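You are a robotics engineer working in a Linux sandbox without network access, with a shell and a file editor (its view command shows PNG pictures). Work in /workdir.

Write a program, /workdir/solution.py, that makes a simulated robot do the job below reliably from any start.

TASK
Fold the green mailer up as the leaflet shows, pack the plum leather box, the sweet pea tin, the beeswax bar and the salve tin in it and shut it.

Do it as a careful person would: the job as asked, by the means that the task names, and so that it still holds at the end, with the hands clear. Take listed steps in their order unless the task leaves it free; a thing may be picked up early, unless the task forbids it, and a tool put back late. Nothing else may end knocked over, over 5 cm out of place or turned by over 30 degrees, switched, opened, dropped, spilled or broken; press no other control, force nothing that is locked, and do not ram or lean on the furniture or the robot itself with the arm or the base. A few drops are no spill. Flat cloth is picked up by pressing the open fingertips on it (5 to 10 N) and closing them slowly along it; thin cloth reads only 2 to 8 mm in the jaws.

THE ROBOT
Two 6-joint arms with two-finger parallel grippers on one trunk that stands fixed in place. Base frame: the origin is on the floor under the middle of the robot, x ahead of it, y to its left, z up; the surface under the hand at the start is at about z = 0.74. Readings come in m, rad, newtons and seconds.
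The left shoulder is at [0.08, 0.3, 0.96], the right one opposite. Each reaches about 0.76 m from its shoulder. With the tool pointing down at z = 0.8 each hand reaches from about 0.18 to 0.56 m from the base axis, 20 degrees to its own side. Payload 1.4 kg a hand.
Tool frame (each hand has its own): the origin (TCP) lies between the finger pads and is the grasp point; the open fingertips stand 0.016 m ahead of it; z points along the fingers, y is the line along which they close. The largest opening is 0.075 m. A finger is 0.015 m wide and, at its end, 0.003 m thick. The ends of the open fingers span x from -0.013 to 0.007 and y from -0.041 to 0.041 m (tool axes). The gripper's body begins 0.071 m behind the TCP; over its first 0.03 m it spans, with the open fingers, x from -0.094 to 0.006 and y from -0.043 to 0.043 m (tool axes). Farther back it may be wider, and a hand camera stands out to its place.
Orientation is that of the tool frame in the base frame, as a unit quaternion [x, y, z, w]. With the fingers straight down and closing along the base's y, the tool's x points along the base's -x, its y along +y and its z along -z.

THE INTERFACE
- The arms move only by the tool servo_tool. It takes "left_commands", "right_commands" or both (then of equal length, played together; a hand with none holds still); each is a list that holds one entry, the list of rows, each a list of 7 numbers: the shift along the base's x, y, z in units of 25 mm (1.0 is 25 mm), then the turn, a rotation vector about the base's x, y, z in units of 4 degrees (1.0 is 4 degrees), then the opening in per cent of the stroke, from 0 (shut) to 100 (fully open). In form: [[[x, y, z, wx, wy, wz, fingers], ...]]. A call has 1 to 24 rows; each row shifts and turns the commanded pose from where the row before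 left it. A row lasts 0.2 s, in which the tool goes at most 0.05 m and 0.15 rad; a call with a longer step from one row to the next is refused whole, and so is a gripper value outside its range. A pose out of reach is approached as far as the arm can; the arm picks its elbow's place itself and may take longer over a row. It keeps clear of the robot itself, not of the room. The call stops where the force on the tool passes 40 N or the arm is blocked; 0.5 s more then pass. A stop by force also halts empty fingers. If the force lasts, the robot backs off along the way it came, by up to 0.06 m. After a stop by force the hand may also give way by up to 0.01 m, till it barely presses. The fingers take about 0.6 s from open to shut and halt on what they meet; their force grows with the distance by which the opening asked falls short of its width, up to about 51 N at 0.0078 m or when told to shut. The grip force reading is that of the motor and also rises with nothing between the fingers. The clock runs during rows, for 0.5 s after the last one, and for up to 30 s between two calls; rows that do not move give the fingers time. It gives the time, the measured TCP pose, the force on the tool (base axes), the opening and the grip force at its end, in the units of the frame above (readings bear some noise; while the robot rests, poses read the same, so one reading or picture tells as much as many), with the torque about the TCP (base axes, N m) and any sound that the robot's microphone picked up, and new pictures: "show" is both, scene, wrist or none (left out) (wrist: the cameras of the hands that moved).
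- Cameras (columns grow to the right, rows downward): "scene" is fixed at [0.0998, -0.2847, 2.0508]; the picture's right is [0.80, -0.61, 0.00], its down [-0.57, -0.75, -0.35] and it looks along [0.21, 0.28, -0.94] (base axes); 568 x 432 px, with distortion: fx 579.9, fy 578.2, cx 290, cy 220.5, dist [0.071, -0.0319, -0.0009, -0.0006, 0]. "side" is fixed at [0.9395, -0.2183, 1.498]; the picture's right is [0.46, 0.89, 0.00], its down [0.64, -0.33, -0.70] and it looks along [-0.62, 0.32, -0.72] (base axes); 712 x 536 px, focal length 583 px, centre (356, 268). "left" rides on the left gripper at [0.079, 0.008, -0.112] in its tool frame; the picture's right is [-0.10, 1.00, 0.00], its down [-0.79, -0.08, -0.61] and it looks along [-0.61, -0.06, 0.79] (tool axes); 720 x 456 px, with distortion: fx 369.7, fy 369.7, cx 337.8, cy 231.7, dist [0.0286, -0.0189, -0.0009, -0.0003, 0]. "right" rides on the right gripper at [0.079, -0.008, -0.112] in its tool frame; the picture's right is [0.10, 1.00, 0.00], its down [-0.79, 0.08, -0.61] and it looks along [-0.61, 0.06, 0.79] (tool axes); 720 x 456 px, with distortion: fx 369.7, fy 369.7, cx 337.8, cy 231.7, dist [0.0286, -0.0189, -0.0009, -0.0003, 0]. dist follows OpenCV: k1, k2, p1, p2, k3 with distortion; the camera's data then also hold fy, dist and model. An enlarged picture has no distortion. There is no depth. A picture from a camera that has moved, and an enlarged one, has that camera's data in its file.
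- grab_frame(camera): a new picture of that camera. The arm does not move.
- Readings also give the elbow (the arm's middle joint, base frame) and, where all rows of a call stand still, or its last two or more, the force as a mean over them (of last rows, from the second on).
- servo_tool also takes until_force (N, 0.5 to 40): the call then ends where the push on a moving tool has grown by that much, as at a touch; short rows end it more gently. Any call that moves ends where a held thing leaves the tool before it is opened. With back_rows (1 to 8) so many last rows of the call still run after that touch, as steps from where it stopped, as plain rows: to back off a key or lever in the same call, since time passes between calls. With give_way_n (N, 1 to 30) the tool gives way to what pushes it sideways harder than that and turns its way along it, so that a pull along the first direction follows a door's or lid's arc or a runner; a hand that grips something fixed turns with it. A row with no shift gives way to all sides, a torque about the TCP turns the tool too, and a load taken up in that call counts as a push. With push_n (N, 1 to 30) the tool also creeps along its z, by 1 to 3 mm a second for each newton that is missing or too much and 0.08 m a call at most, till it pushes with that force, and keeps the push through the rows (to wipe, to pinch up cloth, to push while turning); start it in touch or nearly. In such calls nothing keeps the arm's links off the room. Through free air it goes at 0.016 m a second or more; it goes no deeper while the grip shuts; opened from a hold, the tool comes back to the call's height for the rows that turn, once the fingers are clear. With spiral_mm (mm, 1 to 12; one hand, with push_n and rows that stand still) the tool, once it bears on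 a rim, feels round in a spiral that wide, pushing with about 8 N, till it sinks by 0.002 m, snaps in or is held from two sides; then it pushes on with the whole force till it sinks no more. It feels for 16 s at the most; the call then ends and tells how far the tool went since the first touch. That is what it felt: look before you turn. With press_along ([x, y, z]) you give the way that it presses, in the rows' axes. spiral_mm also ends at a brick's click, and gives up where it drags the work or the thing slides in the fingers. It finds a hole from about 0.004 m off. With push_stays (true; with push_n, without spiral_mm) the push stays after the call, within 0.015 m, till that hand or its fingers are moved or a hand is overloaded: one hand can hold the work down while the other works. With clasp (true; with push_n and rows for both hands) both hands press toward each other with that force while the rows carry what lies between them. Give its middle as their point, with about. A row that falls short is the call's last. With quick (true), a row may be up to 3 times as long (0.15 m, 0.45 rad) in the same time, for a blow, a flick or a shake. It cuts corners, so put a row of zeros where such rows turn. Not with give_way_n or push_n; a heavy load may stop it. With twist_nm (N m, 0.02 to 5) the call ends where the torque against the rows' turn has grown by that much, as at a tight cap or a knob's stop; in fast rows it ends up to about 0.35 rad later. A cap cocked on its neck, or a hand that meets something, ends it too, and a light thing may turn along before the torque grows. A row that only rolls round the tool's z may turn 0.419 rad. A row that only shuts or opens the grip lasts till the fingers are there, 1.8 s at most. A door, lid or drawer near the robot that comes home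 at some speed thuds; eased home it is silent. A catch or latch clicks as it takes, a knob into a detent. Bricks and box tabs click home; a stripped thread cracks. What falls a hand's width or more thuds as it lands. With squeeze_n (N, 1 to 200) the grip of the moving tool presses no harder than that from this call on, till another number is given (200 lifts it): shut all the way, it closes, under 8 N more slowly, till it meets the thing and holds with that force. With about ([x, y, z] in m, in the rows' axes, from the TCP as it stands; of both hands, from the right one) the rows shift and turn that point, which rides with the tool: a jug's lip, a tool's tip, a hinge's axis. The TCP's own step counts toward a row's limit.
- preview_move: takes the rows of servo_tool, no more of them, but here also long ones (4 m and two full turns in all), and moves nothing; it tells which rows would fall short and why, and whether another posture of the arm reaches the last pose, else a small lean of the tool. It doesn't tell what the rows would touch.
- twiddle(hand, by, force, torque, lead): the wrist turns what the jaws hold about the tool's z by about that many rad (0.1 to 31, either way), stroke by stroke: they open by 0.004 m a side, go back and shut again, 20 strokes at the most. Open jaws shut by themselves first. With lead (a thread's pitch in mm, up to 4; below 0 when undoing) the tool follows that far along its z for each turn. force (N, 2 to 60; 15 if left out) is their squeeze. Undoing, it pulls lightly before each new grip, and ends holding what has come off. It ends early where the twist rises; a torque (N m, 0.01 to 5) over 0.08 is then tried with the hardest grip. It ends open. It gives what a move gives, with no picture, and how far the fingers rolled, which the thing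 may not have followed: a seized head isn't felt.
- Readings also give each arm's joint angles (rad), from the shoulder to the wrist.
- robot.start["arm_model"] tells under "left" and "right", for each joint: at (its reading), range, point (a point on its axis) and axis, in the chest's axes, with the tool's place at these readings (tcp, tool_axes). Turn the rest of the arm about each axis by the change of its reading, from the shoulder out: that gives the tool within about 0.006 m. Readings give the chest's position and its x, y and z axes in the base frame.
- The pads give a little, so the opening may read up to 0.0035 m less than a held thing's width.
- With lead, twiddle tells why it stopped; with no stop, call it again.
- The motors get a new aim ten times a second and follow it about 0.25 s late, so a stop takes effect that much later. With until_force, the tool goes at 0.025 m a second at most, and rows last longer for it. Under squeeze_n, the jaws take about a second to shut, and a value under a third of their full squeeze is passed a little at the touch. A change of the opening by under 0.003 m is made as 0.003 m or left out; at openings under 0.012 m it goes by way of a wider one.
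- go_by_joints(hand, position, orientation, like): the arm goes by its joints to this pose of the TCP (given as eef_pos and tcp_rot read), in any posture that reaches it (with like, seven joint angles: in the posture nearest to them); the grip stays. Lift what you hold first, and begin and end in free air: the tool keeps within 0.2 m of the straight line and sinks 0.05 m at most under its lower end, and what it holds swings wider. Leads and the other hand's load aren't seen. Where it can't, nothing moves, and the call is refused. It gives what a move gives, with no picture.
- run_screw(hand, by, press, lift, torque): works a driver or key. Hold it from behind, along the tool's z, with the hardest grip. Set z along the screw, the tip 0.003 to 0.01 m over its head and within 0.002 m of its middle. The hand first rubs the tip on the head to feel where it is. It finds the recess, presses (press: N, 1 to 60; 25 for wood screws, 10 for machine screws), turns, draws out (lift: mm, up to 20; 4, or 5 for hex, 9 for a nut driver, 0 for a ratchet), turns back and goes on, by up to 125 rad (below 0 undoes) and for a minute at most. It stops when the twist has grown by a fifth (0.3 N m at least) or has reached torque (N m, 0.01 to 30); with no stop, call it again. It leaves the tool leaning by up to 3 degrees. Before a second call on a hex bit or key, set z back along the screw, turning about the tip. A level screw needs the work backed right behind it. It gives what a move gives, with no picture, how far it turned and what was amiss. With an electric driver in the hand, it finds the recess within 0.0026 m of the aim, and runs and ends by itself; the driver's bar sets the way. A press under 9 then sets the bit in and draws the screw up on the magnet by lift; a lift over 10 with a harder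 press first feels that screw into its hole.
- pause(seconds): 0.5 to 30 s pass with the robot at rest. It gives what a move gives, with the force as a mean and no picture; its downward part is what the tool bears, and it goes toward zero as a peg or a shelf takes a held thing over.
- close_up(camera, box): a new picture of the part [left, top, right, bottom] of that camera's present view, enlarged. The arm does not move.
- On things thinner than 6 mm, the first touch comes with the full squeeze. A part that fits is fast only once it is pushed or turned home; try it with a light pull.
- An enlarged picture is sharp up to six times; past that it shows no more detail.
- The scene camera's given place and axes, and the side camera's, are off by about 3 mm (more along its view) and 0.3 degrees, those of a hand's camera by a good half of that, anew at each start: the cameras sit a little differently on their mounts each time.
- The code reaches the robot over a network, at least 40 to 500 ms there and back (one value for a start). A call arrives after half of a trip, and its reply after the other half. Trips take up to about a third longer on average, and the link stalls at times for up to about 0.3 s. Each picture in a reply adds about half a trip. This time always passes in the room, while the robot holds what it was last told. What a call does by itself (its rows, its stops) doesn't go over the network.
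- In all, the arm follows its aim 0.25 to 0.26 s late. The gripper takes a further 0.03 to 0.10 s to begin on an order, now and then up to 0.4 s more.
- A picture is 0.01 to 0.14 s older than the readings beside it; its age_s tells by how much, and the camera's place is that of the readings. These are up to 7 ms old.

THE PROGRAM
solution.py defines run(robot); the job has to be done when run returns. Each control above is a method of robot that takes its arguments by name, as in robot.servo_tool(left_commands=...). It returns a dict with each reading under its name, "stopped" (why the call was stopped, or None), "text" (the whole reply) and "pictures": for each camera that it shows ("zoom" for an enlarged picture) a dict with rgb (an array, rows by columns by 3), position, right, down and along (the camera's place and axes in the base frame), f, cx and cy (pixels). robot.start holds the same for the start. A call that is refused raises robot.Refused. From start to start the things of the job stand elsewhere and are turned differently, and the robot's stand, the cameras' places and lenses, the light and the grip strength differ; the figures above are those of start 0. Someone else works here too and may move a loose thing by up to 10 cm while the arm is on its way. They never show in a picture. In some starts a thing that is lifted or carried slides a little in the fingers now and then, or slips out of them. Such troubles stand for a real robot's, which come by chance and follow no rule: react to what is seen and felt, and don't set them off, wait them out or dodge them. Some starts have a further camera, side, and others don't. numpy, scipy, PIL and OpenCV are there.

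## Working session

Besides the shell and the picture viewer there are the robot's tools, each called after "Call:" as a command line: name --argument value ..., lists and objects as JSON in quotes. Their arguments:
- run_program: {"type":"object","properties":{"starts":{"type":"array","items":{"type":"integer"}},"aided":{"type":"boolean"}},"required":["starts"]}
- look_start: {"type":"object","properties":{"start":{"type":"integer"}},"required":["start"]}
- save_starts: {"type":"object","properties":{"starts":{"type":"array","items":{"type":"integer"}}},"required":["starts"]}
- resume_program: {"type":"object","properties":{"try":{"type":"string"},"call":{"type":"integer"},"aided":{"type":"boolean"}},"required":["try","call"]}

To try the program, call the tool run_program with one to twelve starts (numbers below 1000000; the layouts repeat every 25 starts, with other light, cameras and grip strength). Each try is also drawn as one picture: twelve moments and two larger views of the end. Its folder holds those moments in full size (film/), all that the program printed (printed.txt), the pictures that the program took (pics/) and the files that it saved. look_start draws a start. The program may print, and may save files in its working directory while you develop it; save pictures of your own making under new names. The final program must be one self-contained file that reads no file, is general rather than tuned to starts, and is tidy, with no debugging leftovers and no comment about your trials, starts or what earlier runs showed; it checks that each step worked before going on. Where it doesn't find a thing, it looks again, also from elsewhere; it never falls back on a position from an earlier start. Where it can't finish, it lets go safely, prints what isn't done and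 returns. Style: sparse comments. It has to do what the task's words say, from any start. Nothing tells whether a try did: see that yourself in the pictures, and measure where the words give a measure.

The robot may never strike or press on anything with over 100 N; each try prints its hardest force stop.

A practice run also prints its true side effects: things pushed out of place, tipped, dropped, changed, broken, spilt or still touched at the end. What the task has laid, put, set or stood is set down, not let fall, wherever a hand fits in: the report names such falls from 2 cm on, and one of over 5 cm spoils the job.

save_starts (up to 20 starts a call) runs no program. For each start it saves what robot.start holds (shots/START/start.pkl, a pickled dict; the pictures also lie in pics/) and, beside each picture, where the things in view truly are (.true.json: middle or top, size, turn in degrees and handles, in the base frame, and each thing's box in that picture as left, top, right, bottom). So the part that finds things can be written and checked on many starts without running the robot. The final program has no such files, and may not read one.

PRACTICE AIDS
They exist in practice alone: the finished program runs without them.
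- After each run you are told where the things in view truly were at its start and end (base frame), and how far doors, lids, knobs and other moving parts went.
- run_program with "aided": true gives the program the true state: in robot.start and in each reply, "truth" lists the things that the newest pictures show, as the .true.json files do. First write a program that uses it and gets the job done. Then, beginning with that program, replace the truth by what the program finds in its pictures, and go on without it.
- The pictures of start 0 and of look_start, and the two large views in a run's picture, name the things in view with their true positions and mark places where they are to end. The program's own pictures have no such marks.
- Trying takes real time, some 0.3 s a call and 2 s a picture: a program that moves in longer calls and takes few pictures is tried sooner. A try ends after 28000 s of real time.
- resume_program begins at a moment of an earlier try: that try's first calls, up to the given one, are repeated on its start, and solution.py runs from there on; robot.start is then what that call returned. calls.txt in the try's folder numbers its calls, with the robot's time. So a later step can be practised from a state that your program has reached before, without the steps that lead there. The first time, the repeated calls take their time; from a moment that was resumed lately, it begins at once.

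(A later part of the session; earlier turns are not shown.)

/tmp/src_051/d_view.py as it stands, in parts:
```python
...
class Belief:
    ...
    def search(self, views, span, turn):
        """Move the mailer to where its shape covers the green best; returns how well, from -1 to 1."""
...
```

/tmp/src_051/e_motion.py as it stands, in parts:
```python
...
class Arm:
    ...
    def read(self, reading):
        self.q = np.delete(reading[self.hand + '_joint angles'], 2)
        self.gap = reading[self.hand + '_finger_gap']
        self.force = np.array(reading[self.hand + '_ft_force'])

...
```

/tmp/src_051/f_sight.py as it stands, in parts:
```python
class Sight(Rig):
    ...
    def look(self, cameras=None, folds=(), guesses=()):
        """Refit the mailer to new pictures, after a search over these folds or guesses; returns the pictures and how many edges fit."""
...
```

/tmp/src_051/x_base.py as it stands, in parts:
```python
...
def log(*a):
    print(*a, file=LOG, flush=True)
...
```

```bash
cd /workdir; cat > lifts.py <<'E'
import sys,re,glob,os
for d in sorted(glob.glob(f'runs/{sys.argv[1]}_start*')):
    L=open(d+'/log.txt').read().split('\nSTEP ')
    side=bool(glob.glob(d+'/pics/*side*'))
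    for i,b in enumerate(L):
        m=re.match(r'\d+ lift the (\w+) side (\d)',b)
        if not m: continue
        H=m[1][0].upper()
        def ang(l): return ' '.join((re.search(H+k+r':(\S+)',l) or [0,'0'])[1] for k in('outer','top','inner'))
        ls=b.split('\n'); k=[j for j,l in enumerate(ls) if 'miss' in l]
        mid=[l for l in ls if 'MID' in l]; look=[l for l in ls if 'LOOK' in l]
        nxt=[l for l in L[i+1].split('\n') if 'LOOK' in l] if i+1<len(L) else []
        f=[l for l in ls if 'force' in l]
        print(d[-3:],'S' if side else '-',H,m[2],re.search(r'e\[.*\] F\[.*?\]',ls[k[0]-1])[0].replace(' ','') if k else 'nomiss','| mid',ang(mid[0]) if mid else '',re.search(r'\[.*?\]',f[0])[0] if f else '','| look',ang(look[-1]),'| next',ang(nxt[0]) if nxt else '',L[i+1][3:22] if i+1<len(L) else '')
E
python3 lifts.py 050; python3 lifts.py 051
```

```text
200 S L 1 e[-2,4,-1]F[2,6,2] | mid 38(-1) 54(3) 14(-1) [-0.1 -1.2 -0. ] | look 38?(14) 54?(14) 14?(9) | next 38?(13) 24(16) -0(8) fold the left side 
200 S R 1 e[-1,0,-1]F[-5,-6,3] | mid 0 47(1) 13(0) [ 0.1  1.4 -0.6] | look 1?(17) 47?(10) 13?(9) | next 16 20(11) 0(8) fold the right side
201 S R 1 e[0,0,0]F[-4,-6,3] | mid 44(-0) 47(1) 13(1) [-0.1  1.3 -0.3] | look 44?(17) 47?(10) 13?(9) | next 44?(16) 20(12) 0(8) fold the right side
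201 S L 1 e[-1,0,0]F[-2,6,3] | mid 43(-1) 46(3) 15(1) [-0.2 -1.4  0.6] | look 43?(15) 46?(12) 15?(9) | next 43?(15) 19(13) 2(8) fold the left side 
204 S L 1 e[-3,5,-1]F[-3,7,3] | mid 37(-0) 53(1) 14(0) [ 0.2 -1.4 -0.4] | look 37?(10) 53?(6) 14?(5) | next 11 23(7) -0(5) lift the left side 
204 S L 2 e[-1,-7,0]F[-4,3,3] | mid 55(12) 38(12) 5(10) [ 0.2 -1.5 -0.5] | look 55?(58) 32(12) 4(12) | next 55?(57) 24(12) 1(11) fold the left side 
204 S L 3 nomiss | mid 11(8) 66(38) 1(36) [ 0.1 -0.   0.3] | look 11?(13) 66?(36) 1?(34) | next 11?(15) 66(38) 1(32) fold the left side 
204 S L 4 nomiss | mid 6(8) 90(47) 1(46) [ 0.4 -0.1 -0.4] | look 6?(12) 90?(49) 1?(47) | next 12 91(51) 1(46) fold the left side 
204 S L 5 nomiss | mid 5 90(48) 1(47) [0.2 0.1 0. ] | look 5?(11) 90?(50) 1?(46) | next  
205 S R 1 e[0,-2,-1]F[2,-6,5] | mid 0 0 0 [ 0.4  0.2 -0.3] | look 0 0?(2) 0 | next 0 2 -1 lift the right side
205 S R 2 e[-2,-8,-2]F[3,-6,5] | mid 0 2 -1 [-0.   0.2  0.5] | look 0 2?(8) -1?(5) | next 0 17(8) -2(6) lift the right side
205 S R 3 e[-2,-5,-3]F[2,-6,4] | mid 32(1) 60(8) 11(6) [-0.1  1.6  0.4] | look 32?(13) 60?(10) 11?(8) | next 32?(10) 28(12) 0(13) fold the right side
205 S L 1 e[-2,5,-1]F[-4,6,2] | mid 0 1 0 [-0.2  0.3  0.7] | look 0 1?(11) -0?(7) | next 1 19(12) -2(7) lift the left side 
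205 S L 2 nomiss | mid 48(1) 45(12) 9(7) [-0.7 -1.1  1.1] | look 48?(20) 45?(13) 1(8) | next 48?(18) 21(15) 1(8) fold the left side 
208 S L 1 e[-2,2,-1]F[-4,5,3] | mid 41(-0) 52(1) 12(0) [ 0.3 -1.7 -0.4] | look 41?(15) 52?(11) 12?(10) | next 41?(14) 23(13) -0(9) fold the left side 
208 S R 1 e[-1,-1,-2]F[-3,-5,4] | mid 42(-0) 48(1) 14(1) [0.2 1.4 0.1] | look 42?(14) 48?(10) 14?(8) | next 42?(14) 20(12) 0(8) fold the right side
210 S L 1 e[-2,2,-1]F[-5,6,3] | mid 0 52(2) 13(1) [-0.3 -1.3  0.4] | look 0?(13) 52?(12) 13?(10) | next 0?(12) 23(13) 0(9) fold the left side 
210 S R 1 e[-1,-2,-1]F[3,-4,2] | mid 0 0 0 [-0.2  0.   0.4] | look 0 0?(2) 0 | next 0 -0(2) 0 lift the right side
210 S R 2 e[-1,-2,0]F[1,-4,2] | mid 0 -0(2) 0 [ 0.3  0.4 -0.5] | look 0 -0?(3) 0 | next 0 -0(3) 0(-2) lift the right side
210 S R 3 e[-2,-2,-1]F[4,-6,2] | mid 0 -0(3) 0(-2) [-0.   0.2  0.4] | look 0 -0?(4) 0?(-3) | next 0 -0(4) -0(-3) lift the right side
210 S R 4 e[-1,-3,-1]F[2,-6,5] | mid 41(-0) 47(4) 13(-3) [ 0.2  1.7 -0.7] | look 41?(15) 47?(14) 13?(6) | next 41?(14) 20(16) 0(4) fold the right side
211 S L 1 e[-3,3,-1]F[-5,4,3] | mid 0 51(2) 14(1) [-0.7 -1.3  0.3] | look 0?(12) 51?(12) 14?(9) | next 0?(12) 22(14) -0(8) fold the left side 
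211 S R 1 e[-1,-4,-3]F[-4,-5,6] | mid 39(-1) 51(1) 14(1) [-0.1  1.6  0.2] | look 39?(12) 51?(5) 14?(4) | next 39?(12) 22(5) 0(4) fold the right side
213 S L 1 e[-2,5,-2]F[-5,8,3] | mid 38(0) 54(2) 13(-1) [-0.  -1.3 -0.1] | look 38?(12) 54?(15) 13?(8) | next 38?(12) 24(17) -0(6) fold the left side 
213 S R 1 e[-1,-6,-1]F[3,-7,4] | mid 0 0(3) -0(-2) [ 0.2 -0.1 -0.1] | look 0 0?(4) -0?(-3) | next 0 0(4) 0(-3) lift the right side
213 S R 2 e[-3,-9,-1]F[2,-7,6] | mid 33(-1) 52(4) 14(-3) [ 0.4  1.6 -0.6] | look 33?(10) 52?(16) 14?(6) | next 9 23(16) -0(6) lift the right side
213 S R 3 nomiss | mid 45(9) 40(16) 6 [-1.3  2.2  2.1] | look 45?(21) 40?(14) 6?(4) | next 45?(18) 24(18) 1(4) fold the right side
215 S L 1 e[1,2,0]F[-5,6,2] | mid 49(-0) 37(2) 12(1) [-0.4 -1.5 -0.5] | look 49?(19) 37?(9) 12?(7) | next 49?(19) 15(10) 0(6) fold the left side 
215 S R 1 e[-2,-6,-2]F[-2,-6,6] | mid 35(-0) 55(0) 13(0) [ 0.3  1.7 -0.7] | look 35?(27) 55?(1) 13?(1) | next 35?(23) 25(1) 0 fold the right side
217 S R 1 e[-2,-1,-1]F[-4,-6,3] | mid 44(-0) 48(1) 13(0) [-0.1  1.5 -0.8] | look 44?(17) 48?(10) 13?(8) | next 44?(16) 20(12) 0(8) fold the right side
217 S L 1 e[-1,5,-2]F[-2,5,5] | mid 0 53(2) 14(1) [-0.7 -1.   1.7] | look 0?(11) 53?(12) 14?(10) | next 10 23(12) -0(10) lift the left side 
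217 S L 2 nomiss | mid 52(11) 40(12) 6(10) [-0.9 -0.4  2.4] | look 52?(21) 40?(16) 1(10) | next 52?(20) 24(17) 1(10) fold the left side 
220 S L 1 e[-2,3,0]F[-4,5,4] | mid 49(0) 36(2) 13(1) [-0.4 -1.6 -0.4] | look 49?(20) 36?(8) 13?(6) | next 49?(19) 15(10) 0(6) fold the left side 
220 S R 1 e[0,0,-1]F[-3,-6,2] | mid 43(-1) 45(1) 14(1) [ 0.1  1.8 -0.3] | look 43?(16) 45?(10) 14?(9) | next 43?(16) 19(12) 0(8) fold the right side
223 S R 1 e[-3,-4,-1]F[-4,-7,2] | mid 38(-0) 54(1) 12(0) [ 0.3  1.6 -0.8] | look 38?(13) 54?(12) 12?(10) | next 38?(12) 24(14) -0(9) fold the right side
223 S L 1 e[-2,3,-2]F[-4,5,5] | mid 0 55(1) 13(1) [-0.1 -1.4  0.4] | look 0?(11) 55?(13) 13?(11) | next 10 24(13) -0(11) lift the left side 
223 S L 2 nomiss | mid 52(11) 41(13) 6(11) [-0.7 -1.1  1.7] | look 52?(22) 41?(13) 1(11) | next 52?(21) 25(16) 1(10) fold the left side 
302 S R 1 e[0,-1,-3]F[-4,-6,2] | mid 0 52(1) 13(0) [-0.1  1.3  0.4] | look 0?(13) 52?(4) 13?(2) | next 0?(13) 22(3) 0(2) fold the right side
302 S L 1 e[0,1,-1]F[-4,5,3] | mid 46(-1) 44(1) 14(1) [ 0.1 -1.3  0.1] | look 46?(17) 44?(11) 14?(9) | next 46?(17) 19(12) 2(8) fold the left side 
303 S R 1 e[-6,-3,-1]F[-5,-8,4] | mid 41(-0) 49(2) 12(1) [ 0.1  1.5 -0.3] | look 41?(14) 49?(12) 12?(8) | next 41?(14) 20(13) 0(7) fold the right side
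303 S L 1 e[-1,8,-1]F[-1,9,7] | mid 36(-1) 52(3) 13(1) [-0.4 -1.5  0.9] | look 36?(12) 52?(12) 13?(9) | next 36?(11) 22(13) 0(8) fold the left side 
306 S R 1 e[-4,-5,-1]F[-5,-7,2] | mid 0 53(1) 14(0) [-0.2  1.5 -0.1] | look 1?(12) 53?(11) 14?(10) | next 1?(11) 22(13) -0(8) fold the right side
306 S L 1 e[-3,7,-3]F[0,8,6] | mid 37(-0) 50(2) 13(1) [ 0.1 -1.5 -0.4] | look 37?(11) 50?(12) 13?(10) | next 37?(11) 21(13) -0(8) fold the left side 
307 S L 1 e[-3,2,0]F[-4,6,4] | mid 0 0 0 [0.1 0.  0.3] | look 0 0?(2) 0 | next 0 -0(2) 0 lift the left side 
307 S L 2 e[-1,0,-1]F[-5,7,4] | mid 40(-0) 50(2) 14(-1) [ 0.5 -1.6 -0.8] | look 40?(14) 50?(11) 14?(7) | next 40?(13) 21(14) 0(6) fold the left side 
307 S R 1 e[-4,-4,-1]F[-4,-6,4] | mid 32(0) 61(1) 14(-0) [-0.6  1.1  1.1] | look 32?(11) 61?(12) 14?(12) | next 32?(10) 27(14) -0(12) fold the right side
309 S L 1 e[-2,0,0]F[-3,5,3] | mid 44(-0) 43(1) 14(-0) [ 0.1 -1.8 -0.6] | look 44?(15) 43?(10) 14?(7) | next 44?(14) 43?(13) 14?(5) take a new hold 1 p
309 S R 1 e[1,0,-1]F[-4,-6,2] | mid 1 0 0 [-0.4 -0.5  1.2] | look 1?(2) 0?(12) 0?(10) | next 1?(2) 22(12) -1(8) fold the right side
314 S L 1 e[-2,3,-1]F[-5,6,3] | mid 0 48(2) 14(1) [-0.2 -1.6 -0.3] | look 0?(14) 48?(10) 14?(8) | next 0?(13) 20(12) 0(8) fold the left side 
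314 S R 1 e[-1,0,-2]F[-5,-6,2] | mid 40(-1) 54(3) 13(0) [-0.4  1.1  0.8] | look 40?(14) 54?(13) 13?(10) | next 40?(13) 24(15) 1(10) fold the right side
316 S L 1 e[0,0,0]F[-3,4,3] | mid 54(-0) 29(1) 11(1) [-0.3 -1.7 -0.6] | look 54?(22) 29?(6) 11?(5) | next 54?(22) 11(7) 1(4) fold the left side 
316 S R 1 e[-3,-3,-2]F[-5,-6,3] | mid 1 55(1) 13(1) [0.2 1.5 0. ] | look 1?(12) 55?(14) 13?(10) | next 1?(11) 24(15) -0(9) fold the right side
318 S R 1 e[-2,-3,-1]F[-4,-6,3] | mid 0 1 1 [-0.4 -0.3  0.6] | look 0 1? 1? | next 1 0 0 lift the right side
318 S R 2 e[-4,-2,-1]F[-4,-8,3] | mid 1 50(2) 12(-0) [ 0.2  1.5 -0.3] | look 1?(13) 50?(13) 12?(8) | next 1?(13) 21(15) 0(6) fold the right side
318 S L 1 e[0,2,-2]F[-4,5,3] | mid 42(0) 50(0) 12(0) [ 0.2 -1.5 -0.2] | look 42?(14) 50?(12) 12?(10) | next 42?(14) 22(14) 0(8) fold the left side 
319 S L 1 e[0,1,0]F[-4,6,4] | mid 43(-0) 47(1) 14(1) [-1.  -1.4  0.8] | look 43?(16) 47?(12) 14?(8) | next 43?(15) 20(13) 0(7) fold the left side 
319 S R 1 e[-2,-5,-1]F[-1,-6,6] | mid 1 53(1) 12(1) [0.1 1.3 0.3] | look 1?(14) 53?(14) 12?(10) | next 1?(13) 25(15) 0(9) fold the right side
321 S L 1 e[-4,2,-2]F[-6,6,4] | mid 38(-0) 52(1) 14(1) [-0.5 -1.1  0.6] | look 38?(12) 52?(12) 14?(9) | next 38?(11) 22(13) -0(8) fold the left side 
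321 S R 1 e[-2,-4,-1]F[-2,-6,5] | mid 1 0 0 [ 0.1  0.2 -0.1] | look 1? 0?(10) -0?(9) | next 0 21(10) -2(8) lift the right side
321 S R 2 nomiss | mid 0 21(10) -2(8) [-0.4  0.2  0.7] | look -0?(3) 21?(17) -2?(12) | next -0?(3) 32(18) -1(11) fold the right side
321 S R 3 nomiss | mid 2(-11) 25(20) -2(34) [ 0.2 -0.2  0.1] | look 2? 25?(8) -2?(18) | next 2? 25(10) -2(14) fold the right side
324 S R 1 e[-3,-4,0]F[-5,-7,3] | mid 0 1 0 [ 0.2  1.5 -0.6] | look 0?(10) 1?(4) 0?(5) | next 0?(11) 27(5) -1(7) fold the right side
```

```bash
cd /workdir; awk '/^STEP.*stand the front wall up 1/{f=1} /^STEP.*brace the walls 3/{f=0} f' runs/051_start312/log.txt | grep -v CHECK | sed -E 's/ ?[LR](inner|outer|top):[-0-9?()]+//g; s/ ?(lid|tuck):[-0-9?()]+//g' | cut -c1-170 | head -90; grep -E "^STEP" runs/051_start312/log.txt | cut -c1-100
```

```text
STEP 6 stand the front wall up 1 place [ 0.388 -0.087 -2.122] right ear
   grip left 0 13
135 239s l [-117, 74, 70] e[-1, 0, -1] F[0, 1, 3] g40  
   LOOK [150, 140] 136 239s dM [-1.0, -1.2] 0.1  Lbe:-6? Lfe:1 Lwing:1? Rbe:-3 Rfe:19 back:75 front:39
137 241s l [-108, 69, 53] e[0, 1, -1] F[-4, 4, 2] g40  
138 243s l [-97, 60, 25] e[0, 0, -2] F[-3, 4, 1] g40  
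139 245s l [-89, 64, 32] e[-7, 4, -6] F[-3, 2, -3] g15  
140 246s r [-90, -128, 28] e[1, 2, 2] F[1, -1, 3] g60  
141 248s r [-93, -128, 32] e[-1, 2, 5] F[0, -1, 5] g75  
142 250s r [-67, -142, 54] e[-1, 1, -1] F[-2, 1, -1] g75  
143 256s r [-96, -203, 152] e[-23, 12, -22] F[4, 0, 1] g40  
144 258s r [-71, -215, 174] e[0, 1, 0] F[3, 0, 2] g40  
145 261s l [-66, 60, 44] e[3, 0, 3] F[-3, 0, 17] g3  
   LOOK [796, 736] 149 261s dM [-2.3, -1.3] 0.4  Lbe:-6 Lfe:1 Lwing:1 Rbe:-3 Rfe:19 back:72 front:85
STEP 7 fold the right front ear 1 place [ 0.388 -0.087 -3.393] left front
150 271s r [-83, -158, 45] e[-2, 1, 7] F[2, 0, 2] g0  
151 274s r [-79, -158, 39] e[0, 0, -1] F[0, 1, 2] g0  
   LOOK [111, 107] 152 274s dM [-1.6, -1.3] 0.5  Lbe:-6? Lfe:1 Lwing:1? Rbe:-3 Rfe:19 back:72 front:85
153 276s r [-61, -148, 38] e[0, 1, -1] F[-2, 0, 2] g0  
154 279s r [-54, -63, 40] e[-5, 1, 0] F[-2, -1, 1] g0  
   MID 155 279s dM [-1.6, -1.3] 0.5  Lbe:-6? Lfe:1 Lwing:1? Rbe:-3 Rfe:165(18) back:72 front:85
      force right [-0.4 -0.8  0.6] ff [-1.4  0.6 -0.1]
156 282s r [-27, -136, 59] e[-1, 1, 1] F[0, 2, -2] g0  
   LOOK [820, 781] 160 282s dM [-1.8, -1.4] 0.2  Lbe:-6? Lfe:1 Lwing:1? Rbe:-3 Rfe:90 back:72? front:85
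STEP 8 fold the right back ear 1 place [ 0.389 -0.087 -3.165] left front
161 294s r [104, -180, 55] e[3, -19, 21] F[0, 0, 2] g0  
162 295s r [99, -160, 32] e[-2, 1, -2] F[-1, -1, 2] g0  
   LOOK [153, 102] 163 295s dM [-1.4, -1.3] 0.1  Lbe:-6? Lfe:1 Lwing:1? Rbe:-3 Rfe:90 back:72 front:85
164 298s r [88, -149, 20] e[0, 1, -2] F[4, -3, -2] g0  
165 301s r [86, -87, 42] e[28, -23, 9] F[-3, -10, 4] g0  
   MID 166 301s dM [7.4, 21.2] 7.1  Lbe:-6? Lfe:1 Lwing:1? Rbe:43(-2) Rfe:89 Rwing:101(0) back:93(72) front:86
      force right [  2.7   9.5 -12.2] ff [ 1.4  0.6 -0.5]
167 304s r [25, -139, 50] e[0, -1, -1] F[3, 0, -2] g0  
   LOOK [739, 610] 171 304s dM [-1.6, -0.9] 0.1  Lbe:-6? Lfe:1 Lwing:1? Rbe:19(21) Rfe:89 Rwing:54 back:93?(77) front:88
STEP 9 fold the right back ear 2 place [ 0.387 -0.073 -2.117] left front
172 318s r [21, -143, 86] e[-56, 19, 49] F[-4, 3, 1] g0  
173 323s r [76, -161, 34] e[-1, 1, -1] F[0, 0, 1] g0  
   LOOK [107, 100] 174 323s dM [-0.9, -0.8] 0.3  Lbe:-6? Lfe:1 Lwing:1? Rbe:19 Rfe:89 Rwing:54 back:93?(77) front:88
175 325s r [62, -149, 29] e[0, 0, -1] F[2, -2, -3] g0  
176 328s r [58, -64, 37] e[5, 0, 5] F[0, -1, 3] g0  
   MID 177 328s dM [-0.9, -0.8] 0.3  Lbe:-6? Lfe:1 Lwing:1? Rbe:150(19) Rfe:89 Rwing:53 back:60(77) front:88
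      force right [-0.  -0.  -0.6] ff [ 1.4  0.6 -0.3]
178 332s r [37, -145, 51] e[0, 1, 1] F[0, 1, -2] g0  
   LOOK [792, 740] 182 332s dM [-1.3, -0.7] 0.1  Lbe:-6? Lfe:1 Lwing:1? Rbe:80 Rfe:89 Rwing:53 back:60? front:88
STEP 10 raise the back wall 1 place [ 0.386 -0.073 -2.125] left front
183 342s r [146, -122, 126] e[0, 1, -1] F[-7, 2, 1] g0  
   LOOK [181, 161] 184 342s dM [-0.9, -0.4] 0.0  Lbe:-6 Lfe:1 Lwing:1? Rbe:80 Rfe:89? Rwing:53 back:60 front:88
185 344s r [139, -104, 119] e[0, 0, -1] F[4, -1, -1] g0  
186 347s r [52, -102, 138] e[2, 1, -1] F[6, -3, -2] g0  
   MID 187 347s dM [-0.9, -0.4] 0.0  Lbe:-6 Lfe:1 Lwing:1? Rbe:80 Rfe:89 Rwing:53 back:92(60) front:88
      force right [-0.5  0.4  0.3] ff [-0.6  0.8 -0. ]
188 350s r [148, -124, 126] e[1, -1, -1] F[-8, 2, 0] g0  
   LOOK [707, 656] 192 350s dM [-0.9, -0.6] 0.1  Lbe:-6 Lfe:1 Lwing:1? Rbe:80 Rfe:89? Rwing:53 back:77 front:88
STEP 11 brace the walls 1 place [ 0.386 -0.073 -2.059] left front
   bridge right 148 (50, -0.01, 0)
TROUBLE NoPlan('no hand can get at the ears') 
   LOOK [706, 656] 196 350s dM [-0.8, -0.5] 0.0  Lbe:-6 Lfe:1 Lwing:1? Rbe:80 Rfe:89? Rwing:53 back:77 front:88
STEP 12 shift the mailer 1 place [ 0.386 -0.074 -2.048] left front
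   slide left [0. 0. 0. 0. 0.]
197 363s r [-35, -306, 159] e[33, -80, -15] F[4, -1, 0] g40  
198 366s r [-67, -227, 172] e[1, 2, -2] F[5, 1, 1] g40  
199 368s l [-57, 44, 39] e[-3, 12, -2] F[-3, 5, 2] g2  
200 369s l [-55, 41, 40] e[-2, 10, -1] F[-2, 3, 15] g2  
   LOOK [676, 640] 204 369s dM [-1.4, -0.7] -0.1  Lbe:-6 Lfe:1 Lwing:1 Rbe:80? Rfe:89 Rwing:53 back:75 front:87
STEP 13 brace the walls 2 place [ 0.397 -0.091 -0.946] left front
   bridge right 139 (50, -0.01, 0)
TROUBLE NoPlan('no hand can get at the ears') 
   LOOK [678, 648] 208 369s dM [-1.5, -0.8] -0.0  Lbe:-6 Lfe:1 Lwing:1 Rbe:80? Rfe:89 Rwing:53? back:75 front:87
STEP 14 shift the mailer 2 place [ 0.397 -0.091 -0.964] left front
   slide left [0. 0. 0. 0. 0.]
209 378s l [-77, 58, 40] e[2, 7, -1] F[3, -3, 1] g3  
210 379s l [-76, 56, 41] e[3, 4, 0] F[0, -1, 11] g3  
   LOOK [703, 663] 214 379s dM [-0.4, -2.1] 0.5  Lbe:-6 Lfe:1 Lwing:1 Rbe:80? Rfe:89 Rwing:53 back:75 front:85
STEP 1 find the mailer 1 place [0. 0. 0.] None None
STEP 2 start the back wall 1 place [ 0.349 -0.072 16.367] None None
STEP 3 start the back wall 2 place [ 0.349 -0.07  16.312] None None
STEP 4 fold the back wall 1 place [ 0.389 -0.088 -2.873] None None
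STEP 5 start the front wall 1 place [ 0.388 -0.088 -2.656] right None
STEP 6 stand the front wall up 1 place [ 0.388 -0.087 -2.122] right ear
STEP 7 fold the right front ear 1 place [ 0.388 -0.087 -3.393] left front
STEP 8 fold the right back ear 1 place [ 0.389 -0.087 -3.165] left front
STEP 9 fold the right back ear 2 place [ 0.387 -0.073 -2.117] left front
STEP 10 raise the back wall 1 place [ 0.386 -0.073 -2.125] left front
STEP 11 brace the walls 1 place [ 0.386 -0.073 -2.059] left front
STEP 12 shift the mailer 1 place [ 0.386 -0.074 -2.048] left front
STEP 13 brace the walls 2 place [ 0.397 -0.091 -0.946] left front
STEP 14 shift the mailer 2 place [ 0.397 -0.091 -0.964] left front
STEP 15 brace the walls 3 place [ 0.387 -0.097 -2.467] left front
STEP 16 shift the mailer 3 place [ 0.386 -0.097 -2.475] left front
STEP 17 brace the walls 4 place [ 0.405 -0.093 -2.162] left front
STEP 18 shift the mailer 4 place [ 0.405 -0.093 -2.165] left front
STEP 19 brace the walls 5 place [ 0.393 -0.072 -2.881] left front
STEP 20 shift the mailer 5 place [ 0.392 -0.072 -3.023] left front
STEP 21 brace the walls 6 place [ 0.391 -0.111 -0.113] left front
STEP 22 shift the mailer 6 place [ 0.391 -0.111 -0.112] left front
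```

```bash
cd /workdir; ls runs/051_start312/pics | grep -v json | sed -n '1,400p' | tr '\n' ' ' | grep -oE "1(6[0-9]|7[0-9])_[a-z]+.png" | tr '\n' ' '; cat pp.py; grep -n "def refit" -B62 -A50 src/d_view.py; grep -n "def plan_push" -A62 src/g_work.py
```

```text
160_right.png 163_left.png 175_zoom.png 176_zoom.png 177_left.png 178_right.png """pp.py RUN COLS W call... : montage of the pictures that these calls took"""
import sys,glob,subprocess
run=sys.argv[1]; P=[p for p in sorted(glob.glob(f'runs/{run}/pics/*.png'),key=lambda p:int(p.split('/')[-1].split('_')[0])) if '/000_' not in p]
C=[int(l.split()[0]) for l in open(f'runs/{run}/calls.txt') if l[0].isdigit() and l.split()[-1] in('close_up','grab_frame')]
C=C[-len(P):]
F=[P[C.index(int(n))] for n in sys.argv[4:]]; print(len(C),len(P),F)
subprocess.run(['python3','mont.py',*sys.argv[2:4],*F])
278-            u += step
279-            self.x = prior + root @ u
280-        self.P = root @ np.linalg.solve(H, root.T)
281-        for view in views:
282-            self.aim(view)
283-        return tally
284-
285-    def probes(self, view):
286-        """Points that should look green (+1) and points round them that should not (-1), in the mailer's frame."""
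287-        poses = self.poses()
288-        inner = [apply(poses[name], (panel.spots - 0.008 * panel.normals)[::4]) for name, panel in PANELS.items() if 'top' not in name]
289-        outer = [apply(poses[name], (panel.spots + 0.012 * panel.normals)[::3]) for name, panel in PANELS.items()]
290-        inner, outer = np.concatenate(inner), np.concatenate(outer)
291-        outer = outer[first_hit(view.T[:3, 3], outer, poses) == np.inf]
292-        weights = np.r_[np.full(len(inner), 1 / len(inner)), np.full(len(outer), -1 / max(len(outer), 1))]
293-        return apply(inv(self.M), np.r_[inner, outer]), weights
294-
295-    def search(self, views, span, turn):
296-        """Move the mailer to where its shape covers the green best; returns how well, from -1 to 1."""
297-        for step in (0.016, 0.004):
298-            shifts = np.arange(-span, span + 1e-6, step)
299-            shifts = np.stack(np.meshgrid(shifts, shifts, [0]), -1).reshape(-1, 1, 3)
300-            turns = steps(-turn, turn, 5 * step)
301-            score, seen = np.zeros((2, len(turns), len(shifts)))
302-            for view in views:
303-                X, weights = self.probes(view)
304-                for k, angle in enumerate(turns):
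305-                    uv = view.project(apply(self.M @ pose(rot(EZ, angle)), X) + shifts)
306-                    score[k] += view.sample(view.greenness, uv / 2) @ weights
307-                    seen[k] += view.shows(uv) @ np.abs(weights)
308-            k, best = np.unravel_index((score / np.sqrt(seen + 0.3)).argmax(), score.shape)
309-            self.x[self.at['place']] += (*shifts[best, 0, :2], turns[k])
310-            span, turn = step, 5 * step
311-        self.set('place', self['place'].copy(), (0.005, 0.005, 0.025))
312-        return score[k, best] / (seen[k, best] + 0.1)
313-
314-    def support(self, views, changes):
315-        """How well the pictures bear these fold angles out, by outline and by edges."""
316-        names = [name for name, panel in PANELS.items() if set(changes) & set(panel.chain) or 'lid' in changes and name in self.locked]
317-        poses, score = self.poses(changes), 0
318-        for view in views:
319-            score += view.cover(poses) * max(view.depth(self.M[:3, 3]), 0.15) ** 2 / 3e-5 + 3 * ('lid' in changes and view.frame(poses['lid']))
320-            edges = view.edges(poses, names)
321-            if sum(len(edge[1]) for edge in edges):
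322-                X = np.concatenate([apply(poses[name], spots) for name, spots, _, _ in edges])
323-                uv, n = (np.concatenate([edge[k] for edge in edges]) for k in (2, 3))
324-                reach = 2 + 0.0025 * view.f[0] / view.depth(X)
325-                off = np.nan_to_num(view.green_ends(uv, n, reach), nan=99)
326-                score += (np.maximum(1 - (off / reach) ** 2, 0) - 0.3).sum()
327-        return score
328-
329-    def scan(self, views, fold):
330-        """Set a fold to the angle that the pictures bear out best."""
331-        now, doubt = deg(self[fold][0]), max(deg(self.doubt(fold)[0]), 2)
332-
333-        def best(angles):
334-            return max(angles, key=lambda angle: self.support(views, {fold: angle}) - 2.5 * np.log1p(((angle - now) / doubt) ** 2 / 2))
335-
336-        most = 90 if fold == 'lid' else 130
337-        rough = best([min(now, most), *steps(max(now - 70, -30), min(now + max(50, 4 * doubt), most), 4)])
338-        self.set(fold, rad(best(rough + np.arange(-3, 4))), rad(min(doubt, 3)))
339-
340:    def refit(self, views, folds=()):
341-        """Fit, with a search for these folds' angles and for whatever is not seen where it should be."""
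342-        for name in set(FOLDS) - self.locked:
343-            self.loosen(name, rad(np.clip(abs(self.angles[name]) / 8, 0.3, 2)))
344-        self.loosen('place', (0.001, 0.001, 0.005))
345-        for fold in FOLDS:
346-            if fold in folds or len(views) > 1 and self.doubt(fold) > rad(12):
347-                self.scan(views, fold)
348-        x, P, fits = self.x.copy(), self.P.copy(), []
349-        for span in (0.016, 0.128, None):
350-            tally = self.fit(views)
351-            fits.append((sum(tally.values())[1] - 6 * len(fits), self.x.copy(), self.P, tally))
352-            lost = [name for name in FOLDS if name not in self.locked and poor(sum(tally[other] for other in FOLDS if name in PANELS[other].chain))]
353-            astray = poor(sum(count for name, count in tally.items() if abs(sum(self.angles[fold] for fold in PANELS[name].chain)) < 4))
354-            if not span or len(views) < 2 or not astray and (span > 0.1 or not lost):
355-                break
356-            self.P = P.copy()
357-            if astray:
358-                self.x = x.copy()
359-                for view in views:
360-                    self.aim(view)
361-                self.search(views, span, 4 * span)
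362-            for fold in lost:
363-                self.scan(views, fold)
364-        _, self.x, self.P, tally = max(fits, key=itemgetter(0))
365-        self['lid'][:] = min(self['lid'][0], rad(92))
366-        for view in views:
367-            self.aim(view)
368-        return tally
369-
370-    def decide(self, views, guesses):
371-        """Refit from each of these guesses at the fold angles, wherever the mailer has slid, and keep the best."""
372-        x, P, fits = self.x.copy(), self.P.copy(), []
373-        for guess in guesses:
374-            self.x, self.P = x.copy(), P.copy()
375-            for fold, angle in guess.items():
376-                self.set(fold, rad(angle), rad(8))
377-            for view in views:
378-                self.aim(view)
379-            self.search(views, 0.064, 0.24)
380-            tally = self.refit(views, ['lid'])
381-            fits.append((self.support(views, self.angles), self.x, self.P, tally))
382-            log('   guess', guess, round(fits[-1][0]), {fold: round(self.angles[fold]) for fold in guess}, sum(tally.values()))
383-        _, self.x, self.P, tally = max(fits, key=itemgetter(0))
384-        for view in views:
385-            self.aim(view)
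386-        self.scan(views, 'lid')
387-        return tally
388-
389-
390-def poor(count):
598:    def plan_push(self, hand, names, spots, states, supports=('floor',), press=0, way_in=None, tight=TIGHT):
599-        frames = [self.belief.poses(state)[names[0]] for state in states]
600-        spots, stations, other = np.broadcast_to(spots, (len(states), 3)), [], OTHER[hand]
601-        for k, (state, frame, spot) in enumerate(zip(states, frames, spots)):
602-            fold, angle = next(iter(state.items()))
603-            lever = np.linalg.norm(np.cross(spot - PANELS[fold].point, PANELS[fold].axis))
604-            push = crease(fold, angle, states[0][fold]) / lever * frame[:3, 2] - press * (k == len(states) - 1) * EZ
605-            stations.append(Station(self.room(hand, state), 0, push, self.behind(hand, names, spot, frame)))
606-        path, worst = steer(hand, stations)
607-        for again in (True, False):
608-            if worst > tight:
609-                log('   steer', hand, worst)
610-                return None
611-            aims = [Aim(T, 0, station.push) for T, station in zip(path, stations)]
612-            plan = self.held(worst, hand, None, aims, states, supports)
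613-            if plan:
614-                space = self.room(hand) if plan.hold is None else self.space().beside(other, plan.hold, SPAN, -HOLD * EZ)
615-                plan.entry, plan.states = Aim((way_in or self.way_off)(hand, path[0], 0, space), 0), states
616-                return plan
617-            if again:
618-                points, pushes = np.array([T[:3, 3] for T in path]), np.array([station.push for station in stations])
619-                guess = [station.space.beside(hand, by_tip(facing(f[:3, 2] * 0.3 - EZ - 0.7 * SIDE[hand] * EY, -EX), p), 0)
620-                         for station, f, p in zip(stations, frames, points)]
621-                hold = self.holder(other, supports, guess, points, pushes)[0]
622-                for station in stations:
623-                    station.space = station.space.beside(other, hold, SPAN, -HOLD * EZ)
624-                path, worst = steer(hand, stations)
625-
626-    def push(self, plan):
627-        """Fold through the plan's states with shut fingertips."""
628-        hand, path = plan.hand, self.begin(plan)
629-        fold, angle = next(iter(plan.states[-1].items()))
630-        self.move({hand: path[:1]}, 0.008)
631-        self.belief.loosen(fold, rad(30))
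632-        self.move({hand: path[1:]}, 0.014)
633-        self.report()
634-        self.creased(fold, angle)
635-        rests, other = self.belief.angles, self.arms[OTHER[hand]].aim
636-        back = [aim.T for aim, state in zip(path, plan.states) if state[fold] > rests[fold] - 25]
637-        off = self.way_off(hand, back[0], 0, self.space().beside(OTHER[hand], other.T, other.gap, other.push))
638-        self.move({hand: [Aim(T) for T in back[::-1] + [off]]}, 0.025)
```

```bash
cd /workdir; python3 pp.py 051_start312 3 560 157 158 163 166 168 169; sed -n 525,597p src/g_work.py
```

```text
152 152 ['runs/051_start312/pics/187_zoom.png', 'runs/051_start312/pics/188_zoom.png', 'runs/051_start312/pics/194_right.png', 'runs/051_start312/pics/197_zoom.png', 'runs/051_start312/pics/199_zoom.png', 'runs/051_start312/pics/200_zoom.png']
        best, worst = choose(hand, strokes, stations, [abs(lean - 41) / 5 + abs(x + 14) / 10 for lean, x in options])
        log('   astride', hand, round(worst), options[best])
        if worst < TIGHT:
            return Plan(worst, hand, Aim(strokes[best, 0], 0.036), [Aim(poses[best], 0.036)])

    def grip_side(self, hand):
        """Hold the box by a side wall."""
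        if not (self.holding == hand and self.grip == 'side'):
            self.let_go()
            aim, = self.begin(best_plan([self.plan_astride(hand)], 'side wall'))
            self.move({hand: [Aim(shifted(aim.T, 0.04 * EZ), rows=2), aim]}, 0.012)
            T = self.pinch(hand, 35)
            self.hold(hand, 0.05 * EZ, 'side')
            if self.arms[hand].gap < 0.004:
                self.let_go()
                raise Failure('the grip missed the side wall')
            self.move({hand: [Aim(T, 0, -CLAMP * EZ, 3)]})

    def plan_hoist(self, hand, wall, states):
        """A grip on both edges of a raised ear that takes its wall through these states."""
        s, frames = SIDE[hand], np.array([self.belief.poses(state)[wall] for state in states])
        options = list(product((1, -1), range(-8, 49, 8)))
        grips = [by_tip(rot(EX, -s * rad(lean)) @ facing(-EZ, x * EY), mm(-100 * PANELS[wall].axis[1], s * (133 - lean / 6), 3.3 + 0.1 * abs(lean)))
                 for x, lean in options]
        strokes = np.array([[frames[0] @ shifted(T, 0.04 * EZ), *(frames @ T), frames[-1] @ T @ pose(p=-0.025 * EZ)] for T in grips])
        stations = [Station(self.room(hand, alone=True), STROKE)]
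        stations += [Station(self.room(hand, state, [f'{hand} {wall} ear'], True), 0.064) for state in states + states[-1:]]
        best, worst = choose(hand, strokes, stations, [(lean / 12) ** 2 for _, lean in options])
        log('   hoist', hand, wall, round(max(state[wall] for state in states)), round(worst), options[best])
        if worst < TIGHT:
            entry, *path, _ = strokes[best]
            plan = Plan(worst, hand, Aim(entry, STROKE), [Aim(T, STROKE, -1.3 * EZ) for T in path])
            plan.states = states
            return plan

    def hoist(self, plan):
        hand, (grip, *arc) = plan.hand, self.begin(plan)
        up = unit((plan.entry.T - plan.path[0].T)[:3, 3])
        self.move({hand: [Aim(shifted(grip.T, 0.022 * up))]}, 0.012)
        self.settle([hand], 0.003)
        self.move({hand: [Aim(shifted(grip.T, 0.007 * up))]}, 0.008)
        self.touch({hand: [Aim(grip.T, push=-EZ)]})
        self.move({hand: [Aim(grip.T, 0, -EZ)]}, rest=2, squeeze_n=SQUEEZE)
        self.hold(hand, -0.04 * grip.T[:3, 2], 'ear')
        if self.arms[hand].gap < 0.05:
            raise Failure('the grip missed the ear')
        self.move({hand: [Aim(B.T, 0, B.push, 0.01 + 3 * np.allclose(A.T, B.T)) for A, B in zip((grip, *arc), arc)]}, 0.01, 0.08)
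        self.way_out = -0.04 * arc[-1].T[:3, 2]
        self.report()

    def behind(self, hand, names, spot, frame):
        """Puts the shut fingers, however they are turned, against the panels' outer face with their tips at the spot."""
        centres, radii, jaws = FINE[hand]
        near = np.flatnonzero((jaws != 0) & (centres[:, 2] > -0.03))
        centres, radii = centres[near] - TIP, radii[near]

        def place(R):
            X = centres @ R.transpose(0, 2, 1) @ frame[:3, :3]
            flat = (X[..., :2] + spot[:2]).reshape(-1, 2)
            over = np.min([PANELS[name].beyond(flat) for name in names], 0).reshape(X.shape[:2]) < 0.003
            sink = np.where(over, X[..., 2] + radii, 0).max(1)
            points = apply(frame, spot) - sink[:, None] * frame[:3, 2]
            return by_tip(R, points), (sink / 0.003) ** 2 + 8 * (1 + R[:, 2, 2]) ** 2 + 4 * (1 - R[:, :, 2] @ frame[:3, 2])

        return place

    def under_wing(self, hand, T, gap, space):
        """A free pose from which the fingertips pass well under the wing's edge."""
        s, frame = SIDE[hand], self.belief.poses()[f'{hand} wing']
        options = list(product((195, 210, 225), (170, 178), (-12, -15), (0, 6, 12, 18)))
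        poses = np.array([by_tip(rot(frame[:3, 0], s * rad(dip)) @ T[:3, :3], apply(frame, mm(x, s * y, z))) for x, y, z, dip in options])
        return poses[np.argmin(space.cost(hand, poses, gap, 0.004) + [dip / 3 + x / 10 + y / 4 + z for x, y, z, dip in options])]
```

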